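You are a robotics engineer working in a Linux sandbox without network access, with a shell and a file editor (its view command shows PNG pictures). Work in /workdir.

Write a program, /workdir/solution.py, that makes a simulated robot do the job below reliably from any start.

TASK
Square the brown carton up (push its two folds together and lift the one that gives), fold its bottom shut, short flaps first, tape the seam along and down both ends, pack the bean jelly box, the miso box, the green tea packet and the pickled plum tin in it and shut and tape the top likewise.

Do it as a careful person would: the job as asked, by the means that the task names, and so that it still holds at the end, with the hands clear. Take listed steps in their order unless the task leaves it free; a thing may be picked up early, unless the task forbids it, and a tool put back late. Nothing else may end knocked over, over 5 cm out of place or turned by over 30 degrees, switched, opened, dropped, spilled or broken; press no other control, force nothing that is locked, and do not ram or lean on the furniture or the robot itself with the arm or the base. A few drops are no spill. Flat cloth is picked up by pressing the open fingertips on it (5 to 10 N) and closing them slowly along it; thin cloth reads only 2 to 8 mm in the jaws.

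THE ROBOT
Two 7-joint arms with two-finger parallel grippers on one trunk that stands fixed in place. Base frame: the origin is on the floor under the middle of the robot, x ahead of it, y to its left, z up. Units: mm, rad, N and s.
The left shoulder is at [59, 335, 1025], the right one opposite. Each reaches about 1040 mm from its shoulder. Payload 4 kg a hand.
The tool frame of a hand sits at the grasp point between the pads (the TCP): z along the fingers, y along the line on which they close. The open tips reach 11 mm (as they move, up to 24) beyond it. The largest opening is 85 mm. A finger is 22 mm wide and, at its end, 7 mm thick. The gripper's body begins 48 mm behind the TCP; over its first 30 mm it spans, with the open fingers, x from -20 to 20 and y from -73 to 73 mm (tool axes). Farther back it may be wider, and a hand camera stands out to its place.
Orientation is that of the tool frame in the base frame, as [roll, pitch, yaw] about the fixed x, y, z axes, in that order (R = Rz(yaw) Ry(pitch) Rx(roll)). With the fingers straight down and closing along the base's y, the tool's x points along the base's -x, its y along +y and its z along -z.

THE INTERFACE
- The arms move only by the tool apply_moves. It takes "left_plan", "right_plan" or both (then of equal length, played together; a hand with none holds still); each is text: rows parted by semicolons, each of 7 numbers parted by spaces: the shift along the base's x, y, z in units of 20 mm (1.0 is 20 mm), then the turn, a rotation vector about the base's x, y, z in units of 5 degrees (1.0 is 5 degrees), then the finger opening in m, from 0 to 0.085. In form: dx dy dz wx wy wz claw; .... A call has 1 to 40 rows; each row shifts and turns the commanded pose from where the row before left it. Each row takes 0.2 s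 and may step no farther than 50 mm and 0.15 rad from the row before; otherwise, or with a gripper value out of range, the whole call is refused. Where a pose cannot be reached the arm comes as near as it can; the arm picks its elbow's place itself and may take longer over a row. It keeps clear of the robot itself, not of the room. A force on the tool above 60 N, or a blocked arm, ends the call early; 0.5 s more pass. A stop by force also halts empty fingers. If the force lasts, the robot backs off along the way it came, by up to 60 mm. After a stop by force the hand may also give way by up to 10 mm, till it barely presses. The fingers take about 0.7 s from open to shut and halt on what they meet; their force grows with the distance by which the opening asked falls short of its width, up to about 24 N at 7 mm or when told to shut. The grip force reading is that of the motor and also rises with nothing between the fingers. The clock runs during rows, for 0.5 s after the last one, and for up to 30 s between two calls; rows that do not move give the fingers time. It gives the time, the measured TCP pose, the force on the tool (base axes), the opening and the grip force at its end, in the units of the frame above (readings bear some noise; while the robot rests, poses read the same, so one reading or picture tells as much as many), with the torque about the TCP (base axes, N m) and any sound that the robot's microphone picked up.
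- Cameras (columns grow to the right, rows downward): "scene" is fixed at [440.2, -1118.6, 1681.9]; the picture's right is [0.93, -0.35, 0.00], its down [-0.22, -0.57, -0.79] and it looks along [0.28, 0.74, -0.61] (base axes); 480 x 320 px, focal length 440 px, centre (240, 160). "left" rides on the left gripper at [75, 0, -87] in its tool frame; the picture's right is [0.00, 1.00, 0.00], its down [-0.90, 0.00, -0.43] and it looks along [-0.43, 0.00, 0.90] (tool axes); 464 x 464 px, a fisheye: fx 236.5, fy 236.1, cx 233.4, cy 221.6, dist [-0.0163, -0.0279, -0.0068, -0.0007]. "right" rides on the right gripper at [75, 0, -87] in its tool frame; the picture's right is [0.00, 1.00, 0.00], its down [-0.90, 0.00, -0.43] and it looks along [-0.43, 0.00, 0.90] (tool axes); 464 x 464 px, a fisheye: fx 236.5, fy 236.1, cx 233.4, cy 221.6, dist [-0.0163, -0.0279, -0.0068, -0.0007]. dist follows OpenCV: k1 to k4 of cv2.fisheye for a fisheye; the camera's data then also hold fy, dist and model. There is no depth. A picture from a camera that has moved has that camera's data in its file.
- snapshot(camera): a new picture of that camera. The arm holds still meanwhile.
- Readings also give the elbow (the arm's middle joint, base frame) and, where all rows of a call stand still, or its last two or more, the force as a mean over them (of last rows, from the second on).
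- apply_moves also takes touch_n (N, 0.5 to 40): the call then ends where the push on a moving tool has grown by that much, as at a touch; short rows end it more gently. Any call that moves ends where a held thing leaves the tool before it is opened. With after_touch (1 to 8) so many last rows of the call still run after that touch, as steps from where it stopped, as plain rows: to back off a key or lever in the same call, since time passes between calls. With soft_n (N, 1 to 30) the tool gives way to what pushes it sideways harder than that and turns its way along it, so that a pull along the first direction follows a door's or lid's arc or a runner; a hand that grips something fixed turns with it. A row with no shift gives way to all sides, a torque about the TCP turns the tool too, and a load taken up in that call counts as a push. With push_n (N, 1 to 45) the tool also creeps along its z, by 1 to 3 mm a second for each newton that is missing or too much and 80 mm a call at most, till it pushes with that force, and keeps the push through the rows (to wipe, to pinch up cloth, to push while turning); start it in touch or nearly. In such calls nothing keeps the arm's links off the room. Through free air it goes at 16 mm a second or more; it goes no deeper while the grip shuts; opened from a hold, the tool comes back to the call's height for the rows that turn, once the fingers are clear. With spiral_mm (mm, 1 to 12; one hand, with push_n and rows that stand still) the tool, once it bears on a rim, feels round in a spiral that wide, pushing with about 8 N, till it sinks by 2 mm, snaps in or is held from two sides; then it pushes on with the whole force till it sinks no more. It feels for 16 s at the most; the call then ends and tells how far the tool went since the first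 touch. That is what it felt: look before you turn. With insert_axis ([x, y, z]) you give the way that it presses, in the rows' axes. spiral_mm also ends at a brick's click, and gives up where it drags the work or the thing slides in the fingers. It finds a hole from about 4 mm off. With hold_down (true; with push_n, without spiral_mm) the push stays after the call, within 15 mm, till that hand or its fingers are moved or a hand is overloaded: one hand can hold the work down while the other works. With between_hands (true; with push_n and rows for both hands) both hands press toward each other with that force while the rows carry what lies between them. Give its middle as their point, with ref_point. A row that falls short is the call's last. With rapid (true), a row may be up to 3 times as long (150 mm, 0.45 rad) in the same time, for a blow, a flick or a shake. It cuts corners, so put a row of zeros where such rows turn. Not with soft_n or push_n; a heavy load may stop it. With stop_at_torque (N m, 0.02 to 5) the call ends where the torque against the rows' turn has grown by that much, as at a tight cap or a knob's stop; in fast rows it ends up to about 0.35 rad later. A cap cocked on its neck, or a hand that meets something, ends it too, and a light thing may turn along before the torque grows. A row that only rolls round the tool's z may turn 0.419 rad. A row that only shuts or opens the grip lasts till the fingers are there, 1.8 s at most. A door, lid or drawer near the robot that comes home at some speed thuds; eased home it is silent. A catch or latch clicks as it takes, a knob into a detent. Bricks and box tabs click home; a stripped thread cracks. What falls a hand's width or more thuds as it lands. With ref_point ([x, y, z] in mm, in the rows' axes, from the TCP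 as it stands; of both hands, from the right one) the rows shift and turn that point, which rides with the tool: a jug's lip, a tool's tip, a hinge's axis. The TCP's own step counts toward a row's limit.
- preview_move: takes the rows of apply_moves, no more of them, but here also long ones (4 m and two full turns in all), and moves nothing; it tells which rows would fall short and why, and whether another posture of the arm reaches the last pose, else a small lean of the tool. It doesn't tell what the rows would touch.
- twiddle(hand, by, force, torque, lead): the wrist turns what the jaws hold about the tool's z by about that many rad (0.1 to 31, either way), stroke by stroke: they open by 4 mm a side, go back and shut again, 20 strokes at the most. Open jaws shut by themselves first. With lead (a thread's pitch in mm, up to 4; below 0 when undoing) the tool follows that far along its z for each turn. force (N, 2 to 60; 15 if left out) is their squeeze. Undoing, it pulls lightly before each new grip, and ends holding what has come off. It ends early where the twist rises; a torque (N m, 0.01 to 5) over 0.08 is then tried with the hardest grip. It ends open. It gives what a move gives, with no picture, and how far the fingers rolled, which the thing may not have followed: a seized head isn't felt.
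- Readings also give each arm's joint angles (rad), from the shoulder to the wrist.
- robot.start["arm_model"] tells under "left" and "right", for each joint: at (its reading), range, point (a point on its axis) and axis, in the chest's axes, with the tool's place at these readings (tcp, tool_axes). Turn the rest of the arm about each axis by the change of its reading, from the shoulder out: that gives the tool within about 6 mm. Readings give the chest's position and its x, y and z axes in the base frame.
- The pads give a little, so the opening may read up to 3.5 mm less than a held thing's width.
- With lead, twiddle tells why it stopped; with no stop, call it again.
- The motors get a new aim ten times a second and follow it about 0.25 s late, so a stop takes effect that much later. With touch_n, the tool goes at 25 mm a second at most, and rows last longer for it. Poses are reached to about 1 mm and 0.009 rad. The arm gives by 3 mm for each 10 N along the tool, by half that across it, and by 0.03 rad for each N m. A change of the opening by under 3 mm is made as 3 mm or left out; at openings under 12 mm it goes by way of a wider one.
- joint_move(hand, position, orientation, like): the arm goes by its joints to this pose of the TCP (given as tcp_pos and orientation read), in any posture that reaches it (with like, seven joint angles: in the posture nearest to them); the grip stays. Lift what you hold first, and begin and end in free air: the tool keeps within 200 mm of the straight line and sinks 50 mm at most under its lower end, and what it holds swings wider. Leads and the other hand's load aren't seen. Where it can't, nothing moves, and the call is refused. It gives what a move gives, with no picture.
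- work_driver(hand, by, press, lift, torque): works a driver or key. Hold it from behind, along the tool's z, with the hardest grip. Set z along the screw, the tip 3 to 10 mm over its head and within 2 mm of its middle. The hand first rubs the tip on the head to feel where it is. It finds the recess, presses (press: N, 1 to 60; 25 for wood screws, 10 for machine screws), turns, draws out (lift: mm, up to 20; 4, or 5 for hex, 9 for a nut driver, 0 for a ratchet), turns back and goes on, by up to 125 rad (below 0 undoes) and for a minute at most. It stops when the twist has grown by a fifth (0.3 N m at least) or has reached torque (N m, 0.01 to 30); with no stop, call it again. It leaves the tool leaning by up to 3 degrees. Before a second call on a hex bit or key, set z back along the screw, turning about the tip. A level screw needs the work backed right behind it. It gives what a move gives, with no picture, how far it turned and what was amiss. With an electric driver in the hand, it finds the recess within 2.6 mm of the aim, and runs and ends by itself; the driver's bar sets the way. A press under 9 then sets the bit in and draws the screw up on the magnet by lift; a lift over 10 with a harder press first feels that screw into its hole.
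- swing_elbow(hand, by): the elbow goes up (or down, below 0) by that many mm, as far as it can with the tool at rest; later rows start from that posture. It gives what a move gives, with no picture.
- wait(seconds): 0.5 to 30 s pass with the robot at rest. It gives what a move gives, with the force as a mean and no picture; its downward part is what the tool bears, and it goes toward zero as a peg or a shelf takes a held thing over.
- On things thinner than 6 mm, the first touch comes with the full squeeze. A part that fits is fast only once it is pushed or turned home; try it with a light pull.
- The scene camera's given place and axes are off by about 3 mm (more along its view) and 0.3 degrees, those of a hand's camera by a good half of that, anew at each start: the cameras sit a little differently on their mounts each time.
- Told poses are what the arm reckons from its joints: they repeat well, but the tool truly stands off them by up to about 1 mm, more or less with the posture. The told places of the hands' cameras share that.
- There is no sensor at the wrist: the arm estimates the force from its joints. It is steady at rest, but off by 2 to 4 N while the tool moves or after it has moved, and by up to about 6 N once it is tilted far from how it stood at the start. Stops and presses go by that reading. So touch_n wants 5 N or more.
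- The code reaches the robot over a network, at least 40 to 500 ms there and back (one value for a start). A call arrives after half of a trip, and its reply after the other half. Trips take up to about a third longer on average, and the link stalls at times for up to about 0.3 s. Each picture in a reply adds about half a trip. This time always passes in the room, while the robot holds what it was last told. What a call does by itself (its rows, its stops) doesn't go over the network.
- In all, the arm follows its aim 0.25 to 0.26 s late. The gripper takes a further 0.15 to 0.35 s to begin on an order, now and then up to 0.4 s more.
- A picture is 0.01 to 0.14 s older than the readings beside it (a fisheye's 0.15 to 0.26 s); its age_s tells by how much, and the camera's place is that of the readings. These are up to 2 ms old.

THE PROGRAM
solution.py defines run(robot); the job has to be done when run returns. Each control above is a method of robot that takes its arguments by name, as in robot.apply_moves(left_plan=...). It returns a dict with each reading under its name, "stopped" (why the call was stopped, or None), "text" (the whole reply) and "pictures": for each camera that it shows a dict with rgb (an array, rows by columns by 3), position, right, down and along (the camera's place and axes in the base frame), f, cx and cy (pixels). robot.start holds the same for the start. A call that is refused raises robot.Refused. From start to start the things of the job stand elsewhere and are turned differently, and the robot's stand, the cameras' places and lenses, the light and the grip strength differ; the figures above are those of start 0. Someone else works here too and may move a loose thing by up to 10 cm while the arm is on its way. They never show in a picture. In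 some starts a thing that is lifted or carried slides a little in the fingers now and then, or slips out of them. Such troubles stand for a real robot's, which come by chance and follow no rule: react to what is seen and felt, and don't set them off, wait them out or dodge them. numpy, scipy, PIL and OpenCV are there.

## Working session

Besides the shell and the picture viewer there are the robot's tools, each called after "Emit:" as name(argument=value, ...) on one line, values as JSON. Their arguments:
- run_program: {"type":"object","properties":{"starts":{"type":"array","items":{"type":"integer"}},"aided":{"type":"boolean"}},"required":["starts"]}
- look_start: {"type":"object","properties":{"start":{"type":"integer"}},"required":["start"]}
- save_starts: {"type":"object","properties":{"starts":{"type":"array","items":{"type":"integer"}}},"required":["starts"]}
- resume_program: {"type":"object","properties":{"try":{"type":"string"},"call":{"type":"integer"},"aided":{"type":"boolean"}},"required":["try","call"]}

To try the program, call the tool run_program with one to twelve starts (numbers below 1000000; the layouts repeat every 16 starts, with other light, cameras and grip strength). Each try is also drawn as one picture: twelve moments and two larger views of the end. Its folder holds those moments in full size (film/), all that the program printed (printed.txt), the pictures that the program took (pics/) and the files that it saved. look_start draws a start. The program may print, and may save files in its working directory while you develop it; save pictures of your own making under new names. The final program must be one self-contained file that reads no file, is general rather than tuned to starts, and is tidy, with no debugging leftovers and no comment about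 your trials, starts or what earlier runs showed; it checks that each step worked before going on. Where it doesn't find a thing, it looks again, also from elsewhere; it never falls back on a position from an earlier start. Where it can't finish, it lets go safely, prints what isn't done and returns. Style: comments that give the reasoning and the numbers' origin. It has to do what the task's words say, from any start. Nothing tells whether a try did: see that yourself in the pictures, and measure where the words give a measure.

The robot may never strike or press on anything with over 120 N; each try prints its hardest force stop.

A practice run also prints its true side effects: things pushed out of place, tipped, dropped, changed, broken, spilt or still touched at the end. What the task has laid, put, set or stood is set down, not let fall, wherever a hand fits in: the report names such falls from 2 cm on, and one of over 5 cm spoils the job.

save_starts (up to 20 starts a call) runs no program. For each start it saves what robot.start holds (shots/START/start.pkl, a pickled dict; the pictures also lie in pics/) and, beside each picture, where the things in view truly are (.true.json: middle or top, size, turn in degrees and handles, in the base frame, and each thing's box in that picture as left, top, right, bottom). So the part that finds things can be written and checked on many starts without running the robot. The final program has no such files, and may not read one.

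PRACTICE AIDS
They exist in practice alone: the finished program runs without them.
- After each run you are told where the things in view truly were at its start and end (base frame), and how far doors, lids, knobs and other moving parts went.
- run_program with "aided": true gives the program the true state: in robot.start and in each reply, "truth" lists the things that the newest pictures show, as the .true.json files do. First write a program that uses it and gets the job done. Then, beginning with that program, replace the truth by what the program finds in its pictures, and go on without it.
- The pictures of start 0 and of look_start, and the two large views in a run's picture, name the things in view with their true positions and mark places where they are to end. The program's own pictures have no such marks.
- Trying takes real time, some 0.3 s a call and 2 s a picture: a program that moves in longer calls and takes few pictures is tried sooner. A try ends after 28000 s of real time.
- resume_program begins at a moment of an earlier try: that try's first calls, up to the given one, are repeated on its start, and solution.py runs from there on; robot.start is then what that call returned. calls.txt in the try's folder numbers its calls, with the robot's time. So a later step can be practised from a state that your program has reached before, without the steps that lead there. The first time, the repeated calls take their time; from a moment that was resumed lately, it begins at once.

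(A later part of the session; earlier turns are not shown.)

```bash
cd /workdir && cat src/10_geometry.py src/20_body.py
```

```text
"""Squares a flat carton, shuts and tapes its bottom, packs it, and shuts and tapes its top.

Every step looks (a model of the thing is fitted to the hands' pictures), plans (many ways
of holding the hands are tried against a model of the room and the robot), acts, and checks.
Lengths are in mm and angles in degrees, except for joint angles (rad).
"""
import contextlib
import copy
import itertools
import re

import cv2
import numpy as np
from scipy.spatial.distance import cdist
from scipy.spatial.transform import Rotation

X, Y, Z = np.eye(3)
NOTHING = np.zeros((0, 15))     # no blocks
HANDS = ("left", "right")
OTHER = {"left": "right", "right": "left"}
SIDE = {"left": 1, "right": -1}


class Trouble(Exception):
    """A step could not be planned, was stopped, or did not have its effect."""


class NoWay(Trouble):
    """No pose or route was found for a step; nothing has been touched."""


class Stopped(Trouble):
    """The robot ended a move early."""


class Slipped(Trouble):
    """A carried thing has left the fingers."""


# ---------------------------------------------------------------------------------------
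# Geometry. All of it broadcasts, so that hundreds of candidates are handled at once.
# ---------------------------------------------------------------------------------------

def vec(*parts):
    return np.stack(np.broadcast_arrays(*parts), -1).astype(float)


def col(numbers):
    return np.asarray(numbers, float)[..., None]


def norm(v):
    return np.linalg.norm(v, axis=-1)


def unit(v):
    return v / col(norm(v))


def dot(a, b):
    return (a * b).sum(-1)


def cosd(angle):
    return np.cos(np.radians(angle))


def sind(angle):
    return np.sin(np.radians(angle))


def heading(angle):
    return vec(cosd(angle), sind(angle), 0)


def bearing(v):
    return np.degrees(np.arctan2(v[..., 1], v[..., 0]))


def wrap(angle, period=360):
    return (angle + period / 2) % period - period / 2


def level(point, z=0.0):
    """The point at another height."""
    return vec(point[..., 0], point[..., 1], z)


def turn(axis, angle):
    """The matrix of a turn about a unit axis."""
    k = np.cross(np.eye(3), np.asarray(axis, float)[..., None, :])
    return np.eye(3) + col(col(sind(angle))) * k + col(col(1 - cosd(angle))) * (k @ k)


def apply(matrix, v):
    return (matrix @ col(v))[..., 0]


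def flip(matrix):
    return np.swapaxes(matrix, -1, -2)


def frame(z, y):
    """Axes with this z, and y as near to the given one as can be."""
    z, y = np.broadcast_arrays(unit(z), y)
    y = unit(y - z * col(dot(y, z)))
    return np.stack([np.cross(y, z), y, z], -1)


def rotvec(matrix):
    return Rotation.from_matrix(matrix).as_rotvec()


def between(start, end, step, angle):
    """Poses (place, axes) from after start up to end, at most step mm and angle rad apart."""
    shift, spin = end[0] - start[0], rotvec(end[1] @ flip(start[1]))
    return max(1, int(np.ceil(max(norm(shift).max() / step, norm(spin).max() / angle) - 1e-6))), \
        lambda t: (start[0] + shift * t, Rotation.from_rotvec(spin * t).as_matrix() @ start[1])


def solid(centre, axes, half):
    """A block as one row: centre, axes, half sizes."""
    return np.concatenate([centre, np.ravel(axes), half])[None]


def corners(solids):
    signs = np.array(list(itertools.product((-1, 1), repeat=3)))
    return solids[:, None, :3] + (signs * solids[:, None, 12:]) @ flip(solids[:, 3:12].reshape(-1, 3, 3))


def distance(points, solids, matters=np.inf):
    """How far each point is from the nearest block (below 0 inside one); beyond matters, at least that far."""
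    flat = points.reshape(-1, 3).astype(np.float32).T
    axes = flip(solids[:, 3:12].reshape(-1, 3, 3)).astype(np.float32)
    middle, half = apply(axes, solids[:, :3]).astype(np.float32), solids[:, 12:].astype(np.float32)
    low, high = flat.min(1), flat.max(1)
    least = (np.abs(axes @ (high + low) / 2 - middle) - np.abs(axes) @ (high - low) / 2 - half).max(1)
    close = least <= max(matters, least.min())
    over = [np.abs(axes[close, i] @ flat - middle[close, i, None]) - half[close, i, None] for i in range(3)]
    outside = np.sqrt(sum(np.maximum(o, 0) ** 2 for o in over))
    inside = np.minimum(np.maximum(np.maximum(over[0], over[1]), over[2]), 0)
    return (outside + inside).min(0).reshape(points.shape[:-1])


def distance_to_balls(points, balls):
    """How far each point is from the nearest ball (rows of x, y, z, radius)."""
    return (cdist(balls[:, :3], points.reshape(-1, 3)) - balls[:, 3:4]).min(0).reshape(points.shape[:-1])


# ---------------------------------------------------------------------------------------
# The robot's body, as balls: rows of x, y, z, radius, and the room that is wanted round it.
# ---------------------------------------------------------------------------------------

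TIP_WIDTH, TIP_THICK = 22.0, 7.3
WRIST = 310.0               # from the wrist's centre to the TCP, by the arm model
REACH = (245.0, 728.0)      # from the shoulder to the wrist's centre, at the elbow's two limits
BENT = 0.42                 # joint_move goes past a straight wrist, but stops at none that is bent by much less (rad)


def tip_reach(gap):
    """How far the tips stand beyond the TCP: 11 mm when open, 23.5 when shut, on an arc."""
    return np.interp(gap, [0, 20, 40, 60, 85], [23.5, 23.3, 22, 18.5, 11])


# Tool frame. The camera's outer face (x = 96) and the box opposite (x = -52.5) were measured
# by touch, the rest in pictures of the hand.
HAND_BODY = np.array(
    [(0, y, -64, 19, 10) for y in (-18, 0, 18)]
    + [(0, 0, -102, 34, 14), (0, 0, -130, 38, 16), (0, 0, -165, 44, 20), (56, 0, -112, 17, 14)]
    + [(x, y, z, 9, 10) for x, z in ((70, -90), (87, -91), (87, -107)) for y in (-12, 12)]
    + [(-42, y, z, 10.5, 10) for y in (-15, 15) for z in (-93, -110)]
    + [(x, y, -152, 24, 14) for x, y in ((58, -34), (58, 0), (58, 34), (28, -28), (28, 28))]
    + [(0, 0, z, 47, 25) for z in (-205, -250)], float)


def hand_balls(gap):
    """The hand at an opening. The tips' balls are mere points, as tips are meant to touch."""
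    end, pad = tip_reach(gap), gap / 2 + TIP_THICK / 2
    crank = np.interp(gap, [0, 40, 60, 85], [39, 18, 8, -7])    # the linkage's first link, 32 mm long
    knuckle, knuckle_z = 30.6 + 31.7 * cosd(crank), -83.5 + 31.7 * sind(crank)
    joint, joint_z = gap / 2 + 25, end - 51
    finger = [(7.3, pad, end - 3.7, 0, 3.6), (7.3, pad, end - 15, 2, 3.6), (7.3, pad + 1, end - 28, 4, 3.6),
              (6, pad + 7, end - 40, 8, 5), (7, joint, joint_z, 7, 7),
              (7, (joint + knuckle) / 2, (joint_z + knuckle_z) / 2, 7, 8), (7, knuckle, knuckle_z, 7, 8)]
    both = [(sx * x, sy * y, z, r, room) for x, y, z, r, room in finger for sx in (-1, 1) for sy in (-1, 1)]
    return np.vstack([both, HAND_BODY])


# The links: (from joint, to joint, share of the way, radius, room). The elbow wants the most
# room, since the robot picks its place itself and may differ a little from the plan.
LINKS = np.array([(1, 3, 0.4, 52, 25), (1, 3, 0.6, 48, 30), (1, 3, 0.8, 52, 40), (1, 3, 1.0, 64, 45),
                  (3, 5, 0.3, 50, 40), (3, 5, 0.55, 48, 35), (3, 5, 0.8, 48, 30), (3, 5, 1.0, 55, 30)])


class Arm:
    """One arm's kinematics, for many postures at once."""

    def __init__(self, start, hand):
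        model = start["arm_model"][hand]
        chest = np.array(start["chest position"], float)
        axes = Rotation.from_matrix(np.array(start["chest axes"], float).T).as_matrix()
        self.at = np.array(model["at"])
        self.low, self.high = np.array(model["range"]).T
        self.points = np.array(model["point"]) @ axes.T + chest
        self.axes = unit(np.array(model["axis"]) @ axes.T)
        self.tcp = axes @ np.array(model["tcp"]) + chest
        self.tool = axes @ Rotation.from_matrix(np.array(model["tool_axes"]).T).as_matrix()
        self.shoulder = self.points[1]
        self.load = np.zeros((0, 5))    # what the hand holds, as balls in the tool frame

    def forward(self, q):
        """The TCP, the tool's axes, and a point on and the direction of each joint's axis."""
        spins = turn(self.axes, np.degrees(q - self.at))
        spin, shift = np.tile(np.eye(3), (len(q), 1, 1)), np.zeros((len(q), 3))
        points, axes = np.empty((2, len(q), 7, 3))
        for i in range(7):
            points[:, i], axes[:, i] = spin @ self.points[i] + shift, spin @ self.axes[i]
            spin = spin @ spins[:, i]
            shift = points[:, i] - spin @ self.points[i]
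        return spin @ self.tcp + shift, spin @ self.tool, points, axes

    def track(self, q, place, tool, rounds, damping=1e-4):
        """Goes to a pose with the least joint motion, as the robot does in its rows.

        Gives the postures, what is left of the error (mm; a rad counts as 300), and the joints' places.
        """
        for left in range(rounds, -1, -1):
            now, axes, points, joint_axes = self.forward(q)
            spin = tool @ flip(axes)
            skew = (spin - flip(spin))[:, [2, 0, 1], [1, 2, 0]] / 2
            angle = np.arctan2(norm(skew), (np.trace(spin, axis1=1, axis2=2) - 1) / 2)
            error = np.hstack([(place - now) / 1000, 0.3 * skew * col(angle / (norm(skew) + 1e-9))])
            if not left:
                return q, norm(error) * 1000, points
            jac = np.concatenate([np.cross(joint_axes, now[:, None] - points) / 1000, joint_axes * 0.3], 2)
            step = apply(jac, np.linalg.solve(flip(jac) @ jac + damping * np.eye(6), col(error))[..., 0])
            q = q + step * np.minimum(1, 0.6 / (np.abs(step).max(1, keepdims=True) + 1e-9))

    def stretch(self, place, tool):
        """How well a pose lies within reach: 1 is comfortable, 0 is at the limit."""
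        span = norm(place - WRIST * tool[..., 2] - self.shoulder)
        return np.minimum((REACH[1] - span) / 30, (span - REACH[0]) / 40)

    def ease(self, q, through=False):
        """The same for the joints' limits and the straight postures, which the robot doesn't like to pass."""
        limits = np.delete(np.minimum(q - self.low, self.high - q), 3, 1) / (0.4, 0.3, 0.4, 0.4, 0.2, 0.5)
        return np.min([limits.min(1), np.abs(q[:, 5]) / 0.3 + through, q[:, 1] / 0.15, q[:, 3] / 0.15], 0)

    @staticmethod
    def elbow_rise(points):
        """How far the elbow stands above the line from shoulder to wrist. joint_move shuns less than 35 mm."""
        line, upper = unit(points[:, 5] - points[:, 1]), points[:, 3] - points[:, 1]
        return upper[:, 2] - line[:, 2] * dot(upper, line)

    def hand(self, gap):
        return np.vstack([hand_balls(gap), self.load])

    @staticmethod
    def links(points):
        a, b = LINKS[:, :2].astype(int).T
        return points[:, a] + (points[:, b] - points[:, a]) * LINKS[:, 2:3]

    def body(self, q, gap):
        """The centres of all balls for each posture (links first), and their radius and room."""
        place, tool, points, _ = self.forward(q)
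        hand = self.hand(gap)
        centres = np.concatenate([self.links(points), place[:, None] + hand[:, :3] @ flip(tool)], 1)
        return centres, np.vstack([LINKS[:, 3:], hand[:, 3:]])

    def balls(self, q, gap):
        """One posture, as rows of x, y, z, radius."""
        centres, sizes = self.body(q[None], gap)
        return np.hstack([centres[0], sizes[:, :1]])


def aim(azimuth, lean, roll=0):
    """Tool axes for a hand that leans from upright toward an azimuth.

    With no roll the fingers close along a level line and the camera is on the upper side.
    """
    upright = np.column_stack([-X, Y, -Z])
    return turn(Z, azimuth) @ turn(Y, lean) @ upright @ turn(Z, roll)


def touch(point, tool, gap, toward, finger=0):
    """The pose in which the tips, going toward a direction, first meet something at a point.

    finger is +1 or -1 for the one finger on that side of the tool's y, or 0 for both.
    Within 5 degrees of flat, the middle of an edge counts instead of its corner.
    """
    lead = np.clip(12 * apply(flip(tool), toward), -1, 1)
    middle = finger * (gap + TIP_THICK) / 2
    half = np.where(finger == 0, gap / 2 + TIP_THICK, TIP_THICK / 2)
    corner = vec(lead[..., 0] * TIP_WIDTH / 2, middle + lead[..., 1] * half, tip_reach(gap))
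    return Pose(point - apply(tool, corner), tool, gap)


class Pose:
    """A hand's place, axes and opening.

    press is added to the place only when the move is made: the arm is springy (about
    0.75 mm for each N), so aiming past a surface sets the force on it.
    """

    def __init__(self, place, tool, gap, press=np.zeros(3)):
        self.place, self.tool, self.gap, self.press = place, tool, gap, press

    def __add__(self, shift):
        return Pose(self.place + shift, self.tool, self.gap, self.press)

    def __sub__(self, shift):
        return self + -shift

    def pressing(self, press):
        return Pose(self.place, self.tool, self.gap, press)

    def opened(self, gap):
        return Pose(self.place, self.tool, gap, self.press)

    def back(self, length):
        """Drawn back along the fingers."""
        return self - self.tool[..., 2] * length

    def carried(self, spin, start, end):
        """Moved with a thing that turns by spin while its point start goes to end."""
        return Pose(end + apply(spin, self.place - start), spin @ self.tool, self.gap, apply(spin, self.press))
```

```bash
cd /workdir && cat src/40_planner.py src/50_motion.py
```

```text
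# ---------------------------------------------------------------------------------------
# Planning. A score of 1 means that every ball has the room it wants, 0 that one touches.
# ---------------------------------------------------------------------------------------

GOOD, PASSABLE = 0.7, 0.3


def fittest(score):
    """Which candidates pass; if hardly any do, those that come nearest, so that better ones can be bred from them."""
    return np.argsort(-score, kind="stable")[:max(12, (score > 0.05).sum())]


class Plan:
    """Many candidate ways for one or both hands through the same stages, of which one is chosen.

    fill(plan, *arguments) draws the free choices and adds the stages. Given a parent, the
    choices are drawn near to those of its best candidates.
    """

    def __init__(self, fill, arguments, random, count, parent=None, spread=0.0):
        self.random, self.count, self.parent, self.spread = random, count, parent, spread
        self.draws, self.stages, self.solids, self.ways, self.cost = [], [], [], {}, {}
        self.other = {}     # from which pose on a resting arm will be where (as balls), if not where it is
        self.busy = ()      # hands that are at work already, and so must go on from their present posture
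        self.through = ()   # hands whose wrist has to pass through straight, which it does with the elbow well out
        self.correction = np.eye(3), 0 * Z, 0 * Z
        self.score, self.merit, self.best, self.joints, self.elite = -99.0, -99.0, {}, {}, []
        fill(self, *arguments)

    def some(self, low, high):
        draw = self.random.uniform(0, 1, self.count)
        if self.parent:
            bred = np.resize(self.parent.draws[len(self.draws)][self.parent.elite], self.count)
            draw = np.clip(bred + self.random.normal(0, self.spread, self.count) * (np.arange(self.count) > 1), 0, 0.999)
        self.draws.append(draw)
        return low + (high - low) * draw

    def any(self, *choices):
        return np.array(choices)[self.some(0, len(choices)).astype(int)]

    def add(self, stage, solids, **poses):
        """Appends a pose for each hand (one left out stays), with poses between for the checks."""
        full = lambda a, *shape: np.broadcast_to(a, (self.count, *shape))
        poses = {h: Pose(full(p.place, 3), full(p.tool, 3, 3), p.gap, full(p.press, 3)) for h, p in poses.items()}
        poses = {**{h: way[-1] for h, way in self.ways.items()}, **poses}
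        lines = {h: between((way[-1].place, way[-1].tool), (poses[h].place, poses[h].tool), 32, 0.3)
                 for h, way in self.ways.items()}
        parts = max([n for n, _ in lines.values()], default=1)
        for k in range(1, parts + 1):
            for hand, pose in poses.items():
                self.ways.setdefault(hand, []).append(Pose(*lines[hand][1](k / parts), pose.gap) if k < parts else pose)
            self.stages.append(stage if k == parts else None)
            self.solids.append(solids)

    def poses(self, *stages):
        """The chosen poses of these stages, for each hand."""
        return {h: [Pose(p.place[self.best[h]] + p.press[self.best[h]], p.tool[self.best[h]], p.gap).carried(*self.correction)
                    for p, stage in zip(way, self.stages) if stage in stages] for h, way in self.ways.items()}

    def follow(self, planned, seen):
        """Moves the plan with a thing that isn't quite where it was planned for. Tells whether that will do."""
        self.correction = seen.axes @ planned.axes.T, planned.centre, level(seen.centre, planned.centre[2])
        return near(planned, seen)

    def outcome(self):
        spin, start, end = self.correction
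        return self.result.turned(spin, end + spin @ (self.result.centre - start))

    def placed(self, arm, hand, k, which):
        """The hand's balls at the kth pose of some candidates: centres, radius and room."""
        pose, balls = self.ways[hand][k], arm.hand(self.ways[hand][k].gap)
        return pose.place[which, None] + balls[:, :3] @ flip(pose.tool[which]), balls[:, 3], balls[:, 4]

    def shortlist(self, arm, hand, now, still):
        """One hand's best (bonus, score, candidate, postures); still is the resting arm's balls, if any."""
        def room(k, centres, radius, wanted):
            free = np.hstack([distance(centres[:, part], self.solids[k], (radius + wanted)[part].max())
                              for part in np.array_split(np.arange(len(radius)), 1 + len(radius) // 30)])
            balls = [still] + [balls for first, balls in self.other.items() if first <= k]
            if balls[-1] is not None:
                free = np.minimum(free, distance_to_balls(centres, balls[-1]) - 8)
            return ((free - radius) / wanted).min(1)

        way, cost = self.ways[hand], self.cost.get(hand, 0) + np.zeros(self.count)
        score = np.minimum(1, np.min([arm.stretch(p.place + p.press, p.tool) for p in way], 0))
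        top = fittest(score)
        if score.max() < -1.5:
            return []
        for k in range(len(way)):
            score[top] = np.minimum(score[top], room(k, *self.placed(arm, hand, k, top)))
            top = top[fittest(score[top])]
        top = top[np.argsort(cost[top] - score[top])[:40]]

        # Postures for the first pose: from the present one, and from seeds all over the joints' ranges.
        seeds = 1 if hand in self.busy else max(20, 120 // len(top))
        which = np.repeat(top, seeds)
        q = self.random.uniform(arm.low, arm.high, (len(which), 7))
        q[:, 0], q[:, 1], q[:, 3] = q[:, 0] * 0.6, np.abs(q[:, 1]) * 0.7, np.abs(q[:, 3])
        for k in range(min(seeds, 5)):
            q[k::seeds] = now + self.random.normal(0, 0.15 * k, (len(top), 7))
        if self.parent and seeds > 1:
            q[5::seeds] = self.parent.joints[hand][0]
        q = wrap(arm.track(q, way[0].place[which], way[0].tool[which], 22, 1e-3)[0], 2 * np.pi)
        score, path = score[which], np.zeros((len(which), 0, 7))
        for k, pose in enumerate(way):
            q, error, points = arm.track(q, pose.place[which], pose.tool[which], 3)
            links = arm.links(points)
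            own = norm(links[:, :3, None] - self.placed(arm, hand, k, which)[0][:, None, ::3]).min((1, 2))
            score = np.min([score, 2 - error / 2, arm.ease(q, hand in self.through), (own - 75) / 40,
                            room(k, links, LINKS[:, 3], LINKS[:, 4])], 0)
            if not k and hand not in self.busy:     # what joint_move has to get to
                score = np.min([score, (arm.elbow_rise(points) - 20) / 40, 0.7 + 4 * (np.abs(q[:, 5]) - BENT)], 0)
            alive = fittest(score)
            q, which, score, path = q[alive], which[alive], score[alive], np.hstack([path, q[:, None]])[alive]
        # An elbow that is high and on its own side leaves the most freedom for the steps to come.
        elbow = (points[alive, 3] - arm.shoulder) @ vec(0, 0.4 * SIDE[hand], 1)
        if hand in self.through:
            elbow = 3 * np.minimum(SIDE[hand] * (arm.forward(path[:, 0])[2][:, 3] - arm.shoulder)[:, 1], 260)
        travel = np.abs(path[:, 0] - now).max(1) + 2 * (path[:, 0, 5] * now[5] < 0)     # a wrist that flips swings wide
        bonus = elbow / 2000 - cost[which] - 0.05 * travel
        chosen = []
        for i in np.argsort(-score - bonus):
            if len(chosen) < 60 and sum(c[2] == which[i] for c in chosen) < 2:
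                chosen.append((bonus[i], score[i], which[i], path[i]))
        return chosen

    def choose(self, bot):
        hands = list(self.ways)
        still = bot.balls(OTHER[hands[0]]) if len(hands) == 1 else None
        lists = []
        for hand in hands:
            lists.append(self.shortlist(bot.arms[hand], hand, bot.joints(hand), still))
            if not lists[-1]:
                return self
        bodies = {}

        def body(hand, entry):
            if id(entry) not in bodies:
                bodies[id(entry)] = [bot.arms[hand].body(q[None], pose.gap) for q, pose in zip(entry[3], self.ways[hand])]
            return bodies[id(entry)]

        def apart(a, b):
            # The robot itself refuses to bring its two arms nearer than about 8 mm.
            return min(((cdist(p[0], q[0]) - s[:, :1] - t[:, 0] - 8) / np.maximum(s[:, 1:], t[:, 1])).min()
                       for (p, s), (q, t) in zip(body(hands[0], a), body(hands[1], b)))

        # Sets in the order of their own merit, till none can be among the best in spite of the room between the arms.
        ranking = []
        for entries in sorted(itertools.product(*lists), key=lambda es: -min(e[1] for e in es) - np.mean([e[0] for e in es]))[:900]:
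            bonus, score = np.mean([e[0] for e in entries]), min(e[1] for e in entries)
            if len(ranking) > 5 and score + bonus <= ranking[5][0]:
                break
            score = min(score, apart(*entries)) if len(hands) == 2 else score
            ranking = sorted(ranking + [(score + bonus, score, entries)], key=lambda r: -r[0])[:6]
        self.merit, self.score, entries = ranking[0]
        self.best, self.joints = ({h: e[i] for h, e in zip(hands, entries)} for i in (2, 3))
        self.elite = [e[2] for _, _, entries in ranking for e in entries]
        return self


def best_plan(bot, what, options, enough=GOOD):
    """The plan of the first of these options, each (fill, arguments...), that is good; or else the best."""
    best = None
    for fill, *arguments in options:
        plan = Plan(fill, arguments, bot.random, 500).choose(bot)
        for spread, hopeless in ((0.25, -5), (0.18, -2), (0.12, -0.8), (0.1, 0), (0.06, 0.15)):
            if hopeless < plan.score < enough + spread:
                plan = max(plan, Plan(fill, arguments, bot.random, 150, plan, spread).choose(bot), key=lambda p: p.merit)
        if best is None or plan.score > best.score:
            best = plan
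        if plan.score >= enough:
            break
    if best is None or best.score < PASSABLE:
        raise NoWay("no way to " + what)
    return best


def plan_aside(plan, hand, pose, solids, other):
    """A pose some way off that is clear of the other arm's balls."""
    shift = vec(plan.some(-150, 100), SIDE[hand] * plan.some(0, 250), plan.some(0, 150))
    plan.other[0], plan.cost = other, {hand: norm(shift) / 1000}
    plan.add("aside", solids, **{hand: pose + shift})


def find_route(arm, start, goal, gap, solids, other, seed):
    """Postures from start to goal between which the joints can turn evenly, clear of everything."""
    def clearance(q):
        centres, sizes = arm.body(q, gap)
        free = np.minimum(distance(centres, solids, 100), distance_to_balls(centres, other)) - sizes[:, 0]
        own = norm(centres[:, :3, None] - centres[:, None, len(LINKS)::3]).min((1, 2)) - 75
        return np.column_stack([free[:, :len(LINKS)].min(1), free[:, len(LINKS):].min(1), own, arm.elbow_rise(arm.forward(q)[2]) - 10])

    ends = clearance(np.array([start, goal]))
    centres, sizes = arm.body(goal[None], gap)
    if (distance_to_balls(centres, other) - sizes[:, 0]).min() < 8:
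        return None     # the other arm has to go first

    def advance(a, b):
        """The last free posture on the way from a to b."""
        q = np.linspace(a, b, int(np.abs(b - a).max() / 0.05) + 2)
        # 30 mm all round, but near either end no more than there is at that end.
        wanted = np.minimum(30, np.min([room - 4 + 25 * col(norm(q - end)) for room, end in zip(ends, (start, goal))], 0))
        blocked = np.flatnonzero((clearance(q) < wanted).any(1))
        return [a, *(p for p in q[:max(blocked[0] - 1, 0)] if abs(p[5]) >= BENT)][-1] if len(blocked) else b

    # Two trees of free ways grow from both ends till they meet; a branch is a list of postures.
    random, trees = np.random.default_rng(seed), ([[start]], [[goal]])
    low, high = np.maximum(arm.low + 0.15, (-9, 0.15, -9, 0.5, -9, -9, -9)), arm.high - 0.15
    for k in range(1200):
        target, branches = np.clip((start, goal)[k % 2] + random.normal(0, min(k / 40, 1), 7) * random.uniform(), low, high), {}
        target[5] = np.copysign(max(abs(target[5]), BENT), target[5])
        for side in (k % 2, 1 - k % 2):
            nearest = min(trees[side], key=lambda branch: norm(branch[-1] - target))
            reached, wanted = advance(nearest[-1], target), target
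            branches[side], target = nearest + [reached], reached
            trees[side].append(branches[side])
        if reached is wanted:
            route, short = branches[0] + branches[1][::-1], [start]
            while len(route) > 1:
                skip = next((i for i in range(len(route) - 1, 1, -1) if advance(route[0], route[i]) is route[i]), 1)
                route = route[skip:]
                short.append(route[0])
            return short
    return None


# ---------------------------------------------------------------------------------------
# Moving
# ---------------------------------------------------------------------------------------

class Bot:
    """The robot, with its last readings and the poses that its hands were last told."""

    def __init__(self, robot):
        self.robot, self.last, self.heard = robot, robot.start, []
        self.carrying, self.random = set(), np.random.default_rng(0)
        self.trail = []     # the rows since the hands last began something, each as poses by hand
        self.arms = {h: Arm(robot.start, h) for h in HANDS}
        self.told = {h: Pose(self.place(h), self.tool(h), min(85.0, self.gap(h))) for h in HANDS}

    def place(self, hand):
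        return np.array(self.last[hand + "_tcp_pos"], float)

    def tool(self, hand):
        return Rotation.from_euler("xyz", self.last[hand + "_orientation"]).as_matrix()

    def gap(self, hand):
        return float(self.last[hand + "_finger_gap"])

    def force(self, hand):
        return np.array(self.last[hand + "_force"], float)

    def joints(self, hand):
        return np.array(self.last[hand + "_joint angles"], float)

    def balls(self, hand, loaded=True):
        balls = self.arms[hand].balls(self.joints(hand), self.gap(hand))
        return balls if loaded else balls[:len(balls) - len(self.arms[hand].load)]

    def call(self, control, **arguments):
        self.last = {**self.last, **getattr(self.robot, control)(**arguments)}
        self.heard += re.findall(r"rip|snap", " ".join(re.findall(r"heard:.*", self.last["text"])))    # the tape's sounds
        for hand in self.carrying:
            if self.gap(hand) < 12 or re.search(r"(%s hand\)|^[^(]*): the held thing left" % hand, self.last["stopped"] or ""):
                self.halted()
                self.carrying, self.trail = set(), []
                raise Slipped("it slipped out of the fingers")

    def halted(self):
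        """After a stop the robot goes on from where the hands are."""
        self.told = {h: Pose(self.place(h), self.tool(h), self.told[h].gap) for h in HANDS}

    def go(self, ways, step=20.0, angle=0.1, **options):
        """Takes the hands through lists of poses together, in rows of at most step mm and angle rad.

        Tells whether a touch that was asked for ended the move; any other stop is Trouble.
        """
        rows, last = [], {h: self.told[h] for h in ways}
        for poses in zip(*ways.values()):
            poses = dict(zip(ways, poses))
            lines = {h: between((last[h].place, last[h].tool), (p.place, p.tool), step, angle) for h, p in poses.items()}
            parts = max(n for n, _ in lines.values())
            rows += [{h: Pose(*lines[h][1](t), np.interp(t, (0, 1), (last[h].gap, p.gap))) for h, p in poses.items()}
                     for t in np.linspace(0, 1, parts + 1)[1:]]
            last = poses
        while rows:
            self.call("apply_moves", **{h + "_plan": self.write(h, [row[h] for row in rows[:40]]) for h in ways}, **options)
            stop = re.search(r"(stopped in|out of reach.*?|fell short.*?) row (\d+).*", self.last["text"])
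            done = int(stop.group(2)) if stop else 40
            self.trail, rows = self.trail + rows[:done], rows[done:]
            if stop or self.last["stopped"]:
                self.halted()
                if "as much as was asked" in self.last["text"]:
                    return True
                # Card that leaves two open tips is taken for a lost load and ends the call too: then go on.
                if "the held thing left" not in self.last["text"]:
                    raise Stopped("a move was stopped: %s" % (self.last["stopped"] or "out of reach"))
                rows = rows or self.trail[-1:]
        return False

    def retreat(self):
        """Takes the hands back along the way that they came; if that is blocked by now, back along their fingers."""
        trail, self.trail = self.trail[-2::-1], []
        for hands, rows in itertools.groupby(trail, key=tuple):
            rows = list(rows)
            self.carrying -= {h for h in hands if any(row[h].gap for row in rows)}
            if self.go({h: [row[h] for row in rows] for h in hands}, 45, 0.14, touch_n=25):
                for hand in {h for row in trail for h in row if self.told[h].place[2] < TABLE + 350}:
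                    self.go({hand: [self.told[hand].back(80) + Z * 40]}, touch_n=25)
                break
        self.trail = []

    def write(self, hand, poses):
        """Poses as the text of rows, in the interface's units, within its limits of 50 mm and 0.15 rad."""
        rows = []
        for pose in poses:
            told = self.told[hand]
            shift, spin = pose.place - told.place, rotvec(pose.tool @ told.tool.T)
            shift, spin = shift * min(1, 49 / (norm(shift) + 1e-9)), spin * min(1, 0.148 / (norm(spin) + 1e-9))
            rows.append(" ".join("%.5f" % n for n in (*shift / 20, *np.degrees(spin) / 5, pose.gap / 1000)))
            self.told[hand] = Pose(told.place + shift, Rotation.from_rotvec(spin).as_matrix() @ told.tool, pose.gap)
        return ";".join(rows)

    def play(self, plan, *stages, shift=None, gap=None, only=None, **options):
        """Plays stages of a plan; if given, with a correction to each hand's places, another opening, or one hand only."""
        ways = {h: [(p if gap is None else p.opened(gap)) + (shift or {}).get(h, 0) for p in way]
                for h, way in plan.poses(*stages).items() if only in (None, h)}
        return self.go(ways, **options)

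    def grip(self, **gaps):
        self.go({h: [self.told[h].opened(gap)] for h, gap in gaps.items()})

    def begin(self, plan, solids):
        """Brings the hands to a plan's first poses, in the postures that it needs."""
        first, self.trail = {h: way[0] for h, way in plan.poses(plan.stages[0]).items() if h not in plan.busy}, []
        gaps = {h: p.gap for h, p in first.items() if abs(p.gap - self.told[h].gap) > 3}
        if gaps:
            self.grip(**gaps)
        for attempt in range(7):
            if attempt == 2 and len(first) == 2:    # each hand is in the other one's way
                coming = {h: np.vstack([self.balls(h), self.arms[h].balls(plan.joints[h][0], self.gap(h))]) for h in HANDS}
                self.begin(best_plan(self, "make way", [(plan_aside, h, self.told[h], solids, coming[OTHER[h]]) for h in HANDS]), solids)
            for hand in list(first)[::(1, -1)[attempt % 2]]:
                route = find_route(self.arms[hand], self.joints(hand), plan.joints[hand][0], self.gap(hand),
                                   solids, self.balls(OTHER[hand]), attempt)
                if route and self.travel(hand, route, first[hand], 1 / (1 + attempt / 2)):
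                    del first[hand]
                self.trail = []
            if not first:
                self.trail = [{h: self.told[h] for h in plan.ways}]
                return
        raise NoWay("no free way for the arms")

    def travel(self, hand, route, end, stride):
        """Tells whether the arm kept to the route. joint_move finds no long ways, so it gets strides of some rad."""
        def pose(q):
            place, tool = (a[0] for a in self.arms[hand].forward(q[None])[:2])
            return end if np.allclose(q, route[-1]) else Pose(place, tool, end.gap)

        for q, goal in zip(route, route[1:]):
            stops = [p for p in np.linspace(q, goal, 30)[1:-1] if abs(p[5]) >= BENT] + [goal]
            while stops:
                count = max(1, sum(np.abs(p - q).max() < stride for p in stops))
                before, q, stops = q, stops[count - 1], stops[count:]
                aimed = pose(q).opened(self.told[hand].gap)
                try:
                    self.call("joint_move", hand=hand, position=aimed.place.tolist(), like=q.tolist(),
                              orientation=Rotation.from_matrix(aimed.tool).as_euler("xyz").tolist())
                    if self.last["stopped"]:
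                        self.halted()
                        raise Stopped("an arm was stopped on its way: %s" % self.last["stopped"])
                    self.told[hand] = aimed
                except self.robot.Refused:
                    # Rows can do what joint_move won't; if they fall short, there is another route from there.
                    with contextlib.suppress(Stopped):
                        self.go({hand: [pose(p).opened(aimed.gap) for p in np.linspace(before, q, 7)[1:]]}, 35, 0.12)
                if np.abs(self.joints(hand) - q).max() > 0.35 or norm(self.told[hand].place - aimed.place) > 1:
                    return False
        return True
```

```bash
cd /workdir && cat src/30_things.py
```

```text
# ---------------------------------------------------------------------------------------
# The things of the job. Their sizes are the makers' and were checked in pictures.
# ---------------------------------------------------------------------------------------

TABLE = 740.0
LONG, WIDE, HIGH, FLAP, CARD = 220.0, 150.0, 101.0, 76.0, 3.2   # the carton, inside; its flaps; its card
SUNK = 4.0      # the short flaps' creases lie this much lower, so that the long flaps shut over them
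SLOT = 3.0      # what is cut away at each side of a flap


class Carton:
    """Its axes run along the long walls, across them, and toward the end whose flaps are flaps[1].

    Walls 0 to 3 face -across, +along, +across and -along. skew is the angle between a long
    and a short wall (2 when flat, 90 when square); a flap is at 0 when open and 90 when shut.
    """

    name, colours = "carton", ["card"] * 12

    def __init__(self, centre, axes, skew, flaps=None):
        self.centre, self.axes, self.skew = centre, axes, skew
        self.flaps = np.zeros((2, 4)) if flaps is None else flaps

    def but(self, **changes):
        other = copy.copy(self)
        other.__dict__.update(changes)
        return other

    def folded(self, walls, angle):
        """With the upper flaps of these walls at that angle."""
        flaps = self.flaps.copy()
        flaps[1, walls] = angle
        return self.but(flaps=flaps)

    def wall(self, i):
        """The middle of a wall's inner face, its outward direction, and half its length and height."""
        along, across, _ = self.axes.T
        sign = 1 if i in (1, 2) else -1
        if i % 2:
            out = along * sind(self.skew) + across * cosd(self.skew)
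            return self.centre + sign * along * LONG / 2, sign * out, WIDE / 2, HIGH / 2 - SUNK
        short = across * sind(self.skew) - along * cosd(self.skew)
        return self.centre + sign * short * WIDE / 2, sign * across, LONG / 2, HIGH / 2

    def flap(self, i, end=1):
        """The middle of a flap's crease, the direction to its tip, and the way its outer face looks."""
        middle, out, _, height = self.wall(i)
        up, angle = self.axes[:, 2] * (2 * end - 1), self.flaps[end, i]
        return middle + up * height, up * cosd(angle) - out * sind(angle), out * cosd(angle) + up * sind(angle)

    def on_flap(self, i, radius, shift):
        """A point on an upper flap's outer face, radius from its crease, and the way into that face."""
        crease, tip, out = self.flap(i)
        return crease + col(radius) * tip + CARD * out + shift, -out

    def solids(self):
        """For each wall: the wall, its flaps[0] and its flaps[1]."""
        plates = []
        for i in range(4):
            middle, out, length, height = self.wall(i)
            plates.append(solid(middle + out * CARD / 2, frame(out, self.axes[:, 2]), (length, height, CARD / 2)))
            for end in (0, 1):
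                crease, tip, out = self.flap(i, end)
                plates.append(solid(crease + tip * FLAP / 2 + out * CARD / 2, frame(out, tip),
                                    (length - SLOT, FLAP / 2, CARD / 2)))
        return np.vstack(plates)

    looks = solids

    def moved(self, numbers):
        """Shifted along x and y, turned about the upright, and skewed, unless it lies flat."""
        carton = self.turned(turn(Z, numbers[2]), self.centre + level(numbers))
        return carton.but(skew=self.skew + numbers[3] * (self.skew > 5)).resting()

    def resting(self):
        return self.but(centre=self.centre + Z * (TABLE - corners(self.solids())[..., 2].min()))

    def turned(self, spin, centre):
        return self.but(centre=centre, axes=spin @ self.axes)

    def facing(self, yaw):
        """The same standing carton, named so that flaps[1] are the upper ones and along is nearest to yaw."""
        along, across, up = self.axes.T
        flaps, skew = self.flaps, self.skew
        if up[2] < 0:
            across, up, flaps, skew = -across, -up, flaps[::-1, [2, 1, 0, 3]], 180 - skew
        if along @ heading(yaw) < 0:
            along, across, flaps = -along, -across, flaps[:, [2, 3, 0, 1]]
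        return Carton(self.centre, np.column_stack([along, across, up]), skew, flaps)


def block(size, centre=(0, 0, 0), yaw=0):
    return solid(np.array(centre, float), turn(Z, yaw), np.array(size, float) / 2)


def drum(diameter, height, centre=(0, 0, 0), count=4):
    """An upright cylinder, as so many crossed blocks."""
    return np.vstack([block((diameter, diameter * np.tan(np.pi / 2 / count), height), centre, k * 180 / count) for k in range(count)])


GUN, TRAY, TRAY_FLOOR = "tape gun", "tray", 4.0
JELLY, MISO, TEA, TIN = GOODS = ("bean jelly box", "miso box", "green tea packet", "pickled plum tin")

# The tape gun's frame: x from the handle to the head, z up as it lies on its side, 29 mm above the table.
GUN_HEIGHT, HANDLE_Y = 29.0, -18.0
ROLL, ROLL_RADIUS = np.array([38.0, 9.0, 0.0]), 54.0
ROLLER, ROLLER_RADIUS = np.array([142.0, -50.5, 0.0]), 12.0
HANDLE = block((130, 22, 34), (-88, HANDLE_Y, 0))
GUN_BALLS = np.array(
    [(x, HANDLE_Y, 0, 17, 15) for x in (-138, -108, -78)]
    + [(*(ROLL + heading(a) * (ROLL_RADIUS - 14))[:2], z, 14, 6) for a in range(0, 360, 40) for z in (-15, 15)]
    + [(*ROLLER[:2], z, 0, 4) for z in (-22, 0, 22)]
    + [(x, y, z, r, 2) for x, y, r in ((128, -27, 0), (105, -30, 8)) for z in (-22, 22)], float)

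# For each thing: the blocks that it fills, and, with their colours, those by which it is known in pictures.
SHAPES = {name: (block(size), [(block(size), colour)]) for name, size, colour in (
    (JELLY, (110, 38, 28), "purple"), (MISO, (70, 52, 40), "orange"), (TEA, (75, 48, 36), "deep green"))}
SHAPES[TIN] = drum(52, 43), [(drum(52, 10, (0, 0, 16.5), 7), "red")]    # its lid; the rest is a mirror
SHAPES[TRAY] = block((200, 240, 14)), [(block((194, 234, 12)), "green")]
SHAPES[GUN] = (np.vstack([HANDLE, drum(2 * ROLL_RADIUS, 58, ROLL), block((76, 44, 58), (118, -40, 0), -10)]),
               [(HANDLE, "red"), (drum(74, 49, ROLL, 7), "red")]
               + [(block((18, 19, 48), ROLL + heading(a) * (ROLL_RADIUS - 9), a), "orange") for a in range(0, 360, 20)])


class Thing:
    """A rigid thing, by its name and where its frame is."""

    def __init__(self, name, centre, axes):
        self.name, self.centre, self.axes = name, centre, axes
        self.colours = [colour for blocks, colour in SHAPES[name][1] for _ in blocks]

    def place(self, blocks, grow=0.0):
        return np.hstack([self.centre + blocks[:, :3] @ self.axes.T,
                          (self.axes @ blocks[:, 3:12].reshape(-1, 3, 3)).reshape(-1, 9), blocks[:, 12:] + grow])

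    def solids(self, grow=0.0):
        return self.place(SHAPES[self.name][0], grow)

    def looks(self):
        return self.place(np.vstack([blocks for blocks, _ in SHAPES[self.name][1]]))

    def turned(self, spin, centre):
        return Thing(self.name, centre, spin @ self.axes)

    def moved(self, numbers):
        return self.turned(turn(Z, numbers[2]), self.centre + level(numbers))

    def outline(self):
        """Its length, width and height as it lies, and the bearing of its length."""
        size = 2 * SHAPES[self.name][0][0, 12:] if self.name != TIN else np.array([52.0, 52.0, 43.0])
        upright = np.abs(self.axes[2]).argmax()
        length, width = sorted({0, 1, 2} - {upright}, key=lambda axis: -size[axis])
        return size[[length, width, upright]], bearing(self.axes[:, length])

    def resting(self, floor=TABLE):
        return Thing(self.name, self.centre + Z * (floor - corners(self.solids())[..., 2].min()), self.axes)


def near(one, other, mm=8, degrees=4):
    return norm(one.centre - other.centre) < mm and np.degrees(norm(rotvec(one.axes @ other.axes.T))) < degrees


class Room:
    """The table by its front left corner, where it meets the side wall, and the way into its depth."""

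    def __init__(self, corner, yaw):
        self.corner, self.yaw = level(corner, TABLE), yaw
        self.deep, self.leftward = heading(yaw), heading(yaw + 90)
        at = lambda depth, left, z: self.corner + self.deep * depth + self.leftward * left + Z * z
        self.table = block((1000, 2000, 200), at(500, -1000, -100), yaw)
        self.rest = np.vstack([
            block((5000, 400, 3000), at(0, 190, 0), yaw),           # the wall, taken 10 mm nearer
            block((560, 2000, 640), at(720, -1000, 0), yaw),        # the instruction card and all behind it
            block((400, 4000, 3000), at(880, -1000, 0), yaw),       # the back wall
            block((1200, 400, 3000), at(400, -1700, 0), yaw),       # the furniture beyond the table's right end
            block((4000, 4000, 400), (0, 0, 1900)),                 # nothing is known of what is higher up
            block((170, 380, 80), at(385, -230, 0), yaw),           # the cloth behind the tray
            block((400, 440, 1000), (-230, 0, TABLE + 500)),        # the robot's trunk, between its arms
            block((320, 910, 200), (0, 0, TABLE - 100)),            # the robot's stand and its arms' feet
            block((100, 110, 640), (59, 332, TABLE)), block((100, 110, 640), (59, -332, TABLE))])

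    def depth(self, points):
        return (points - self.corner) @ self.deep
```

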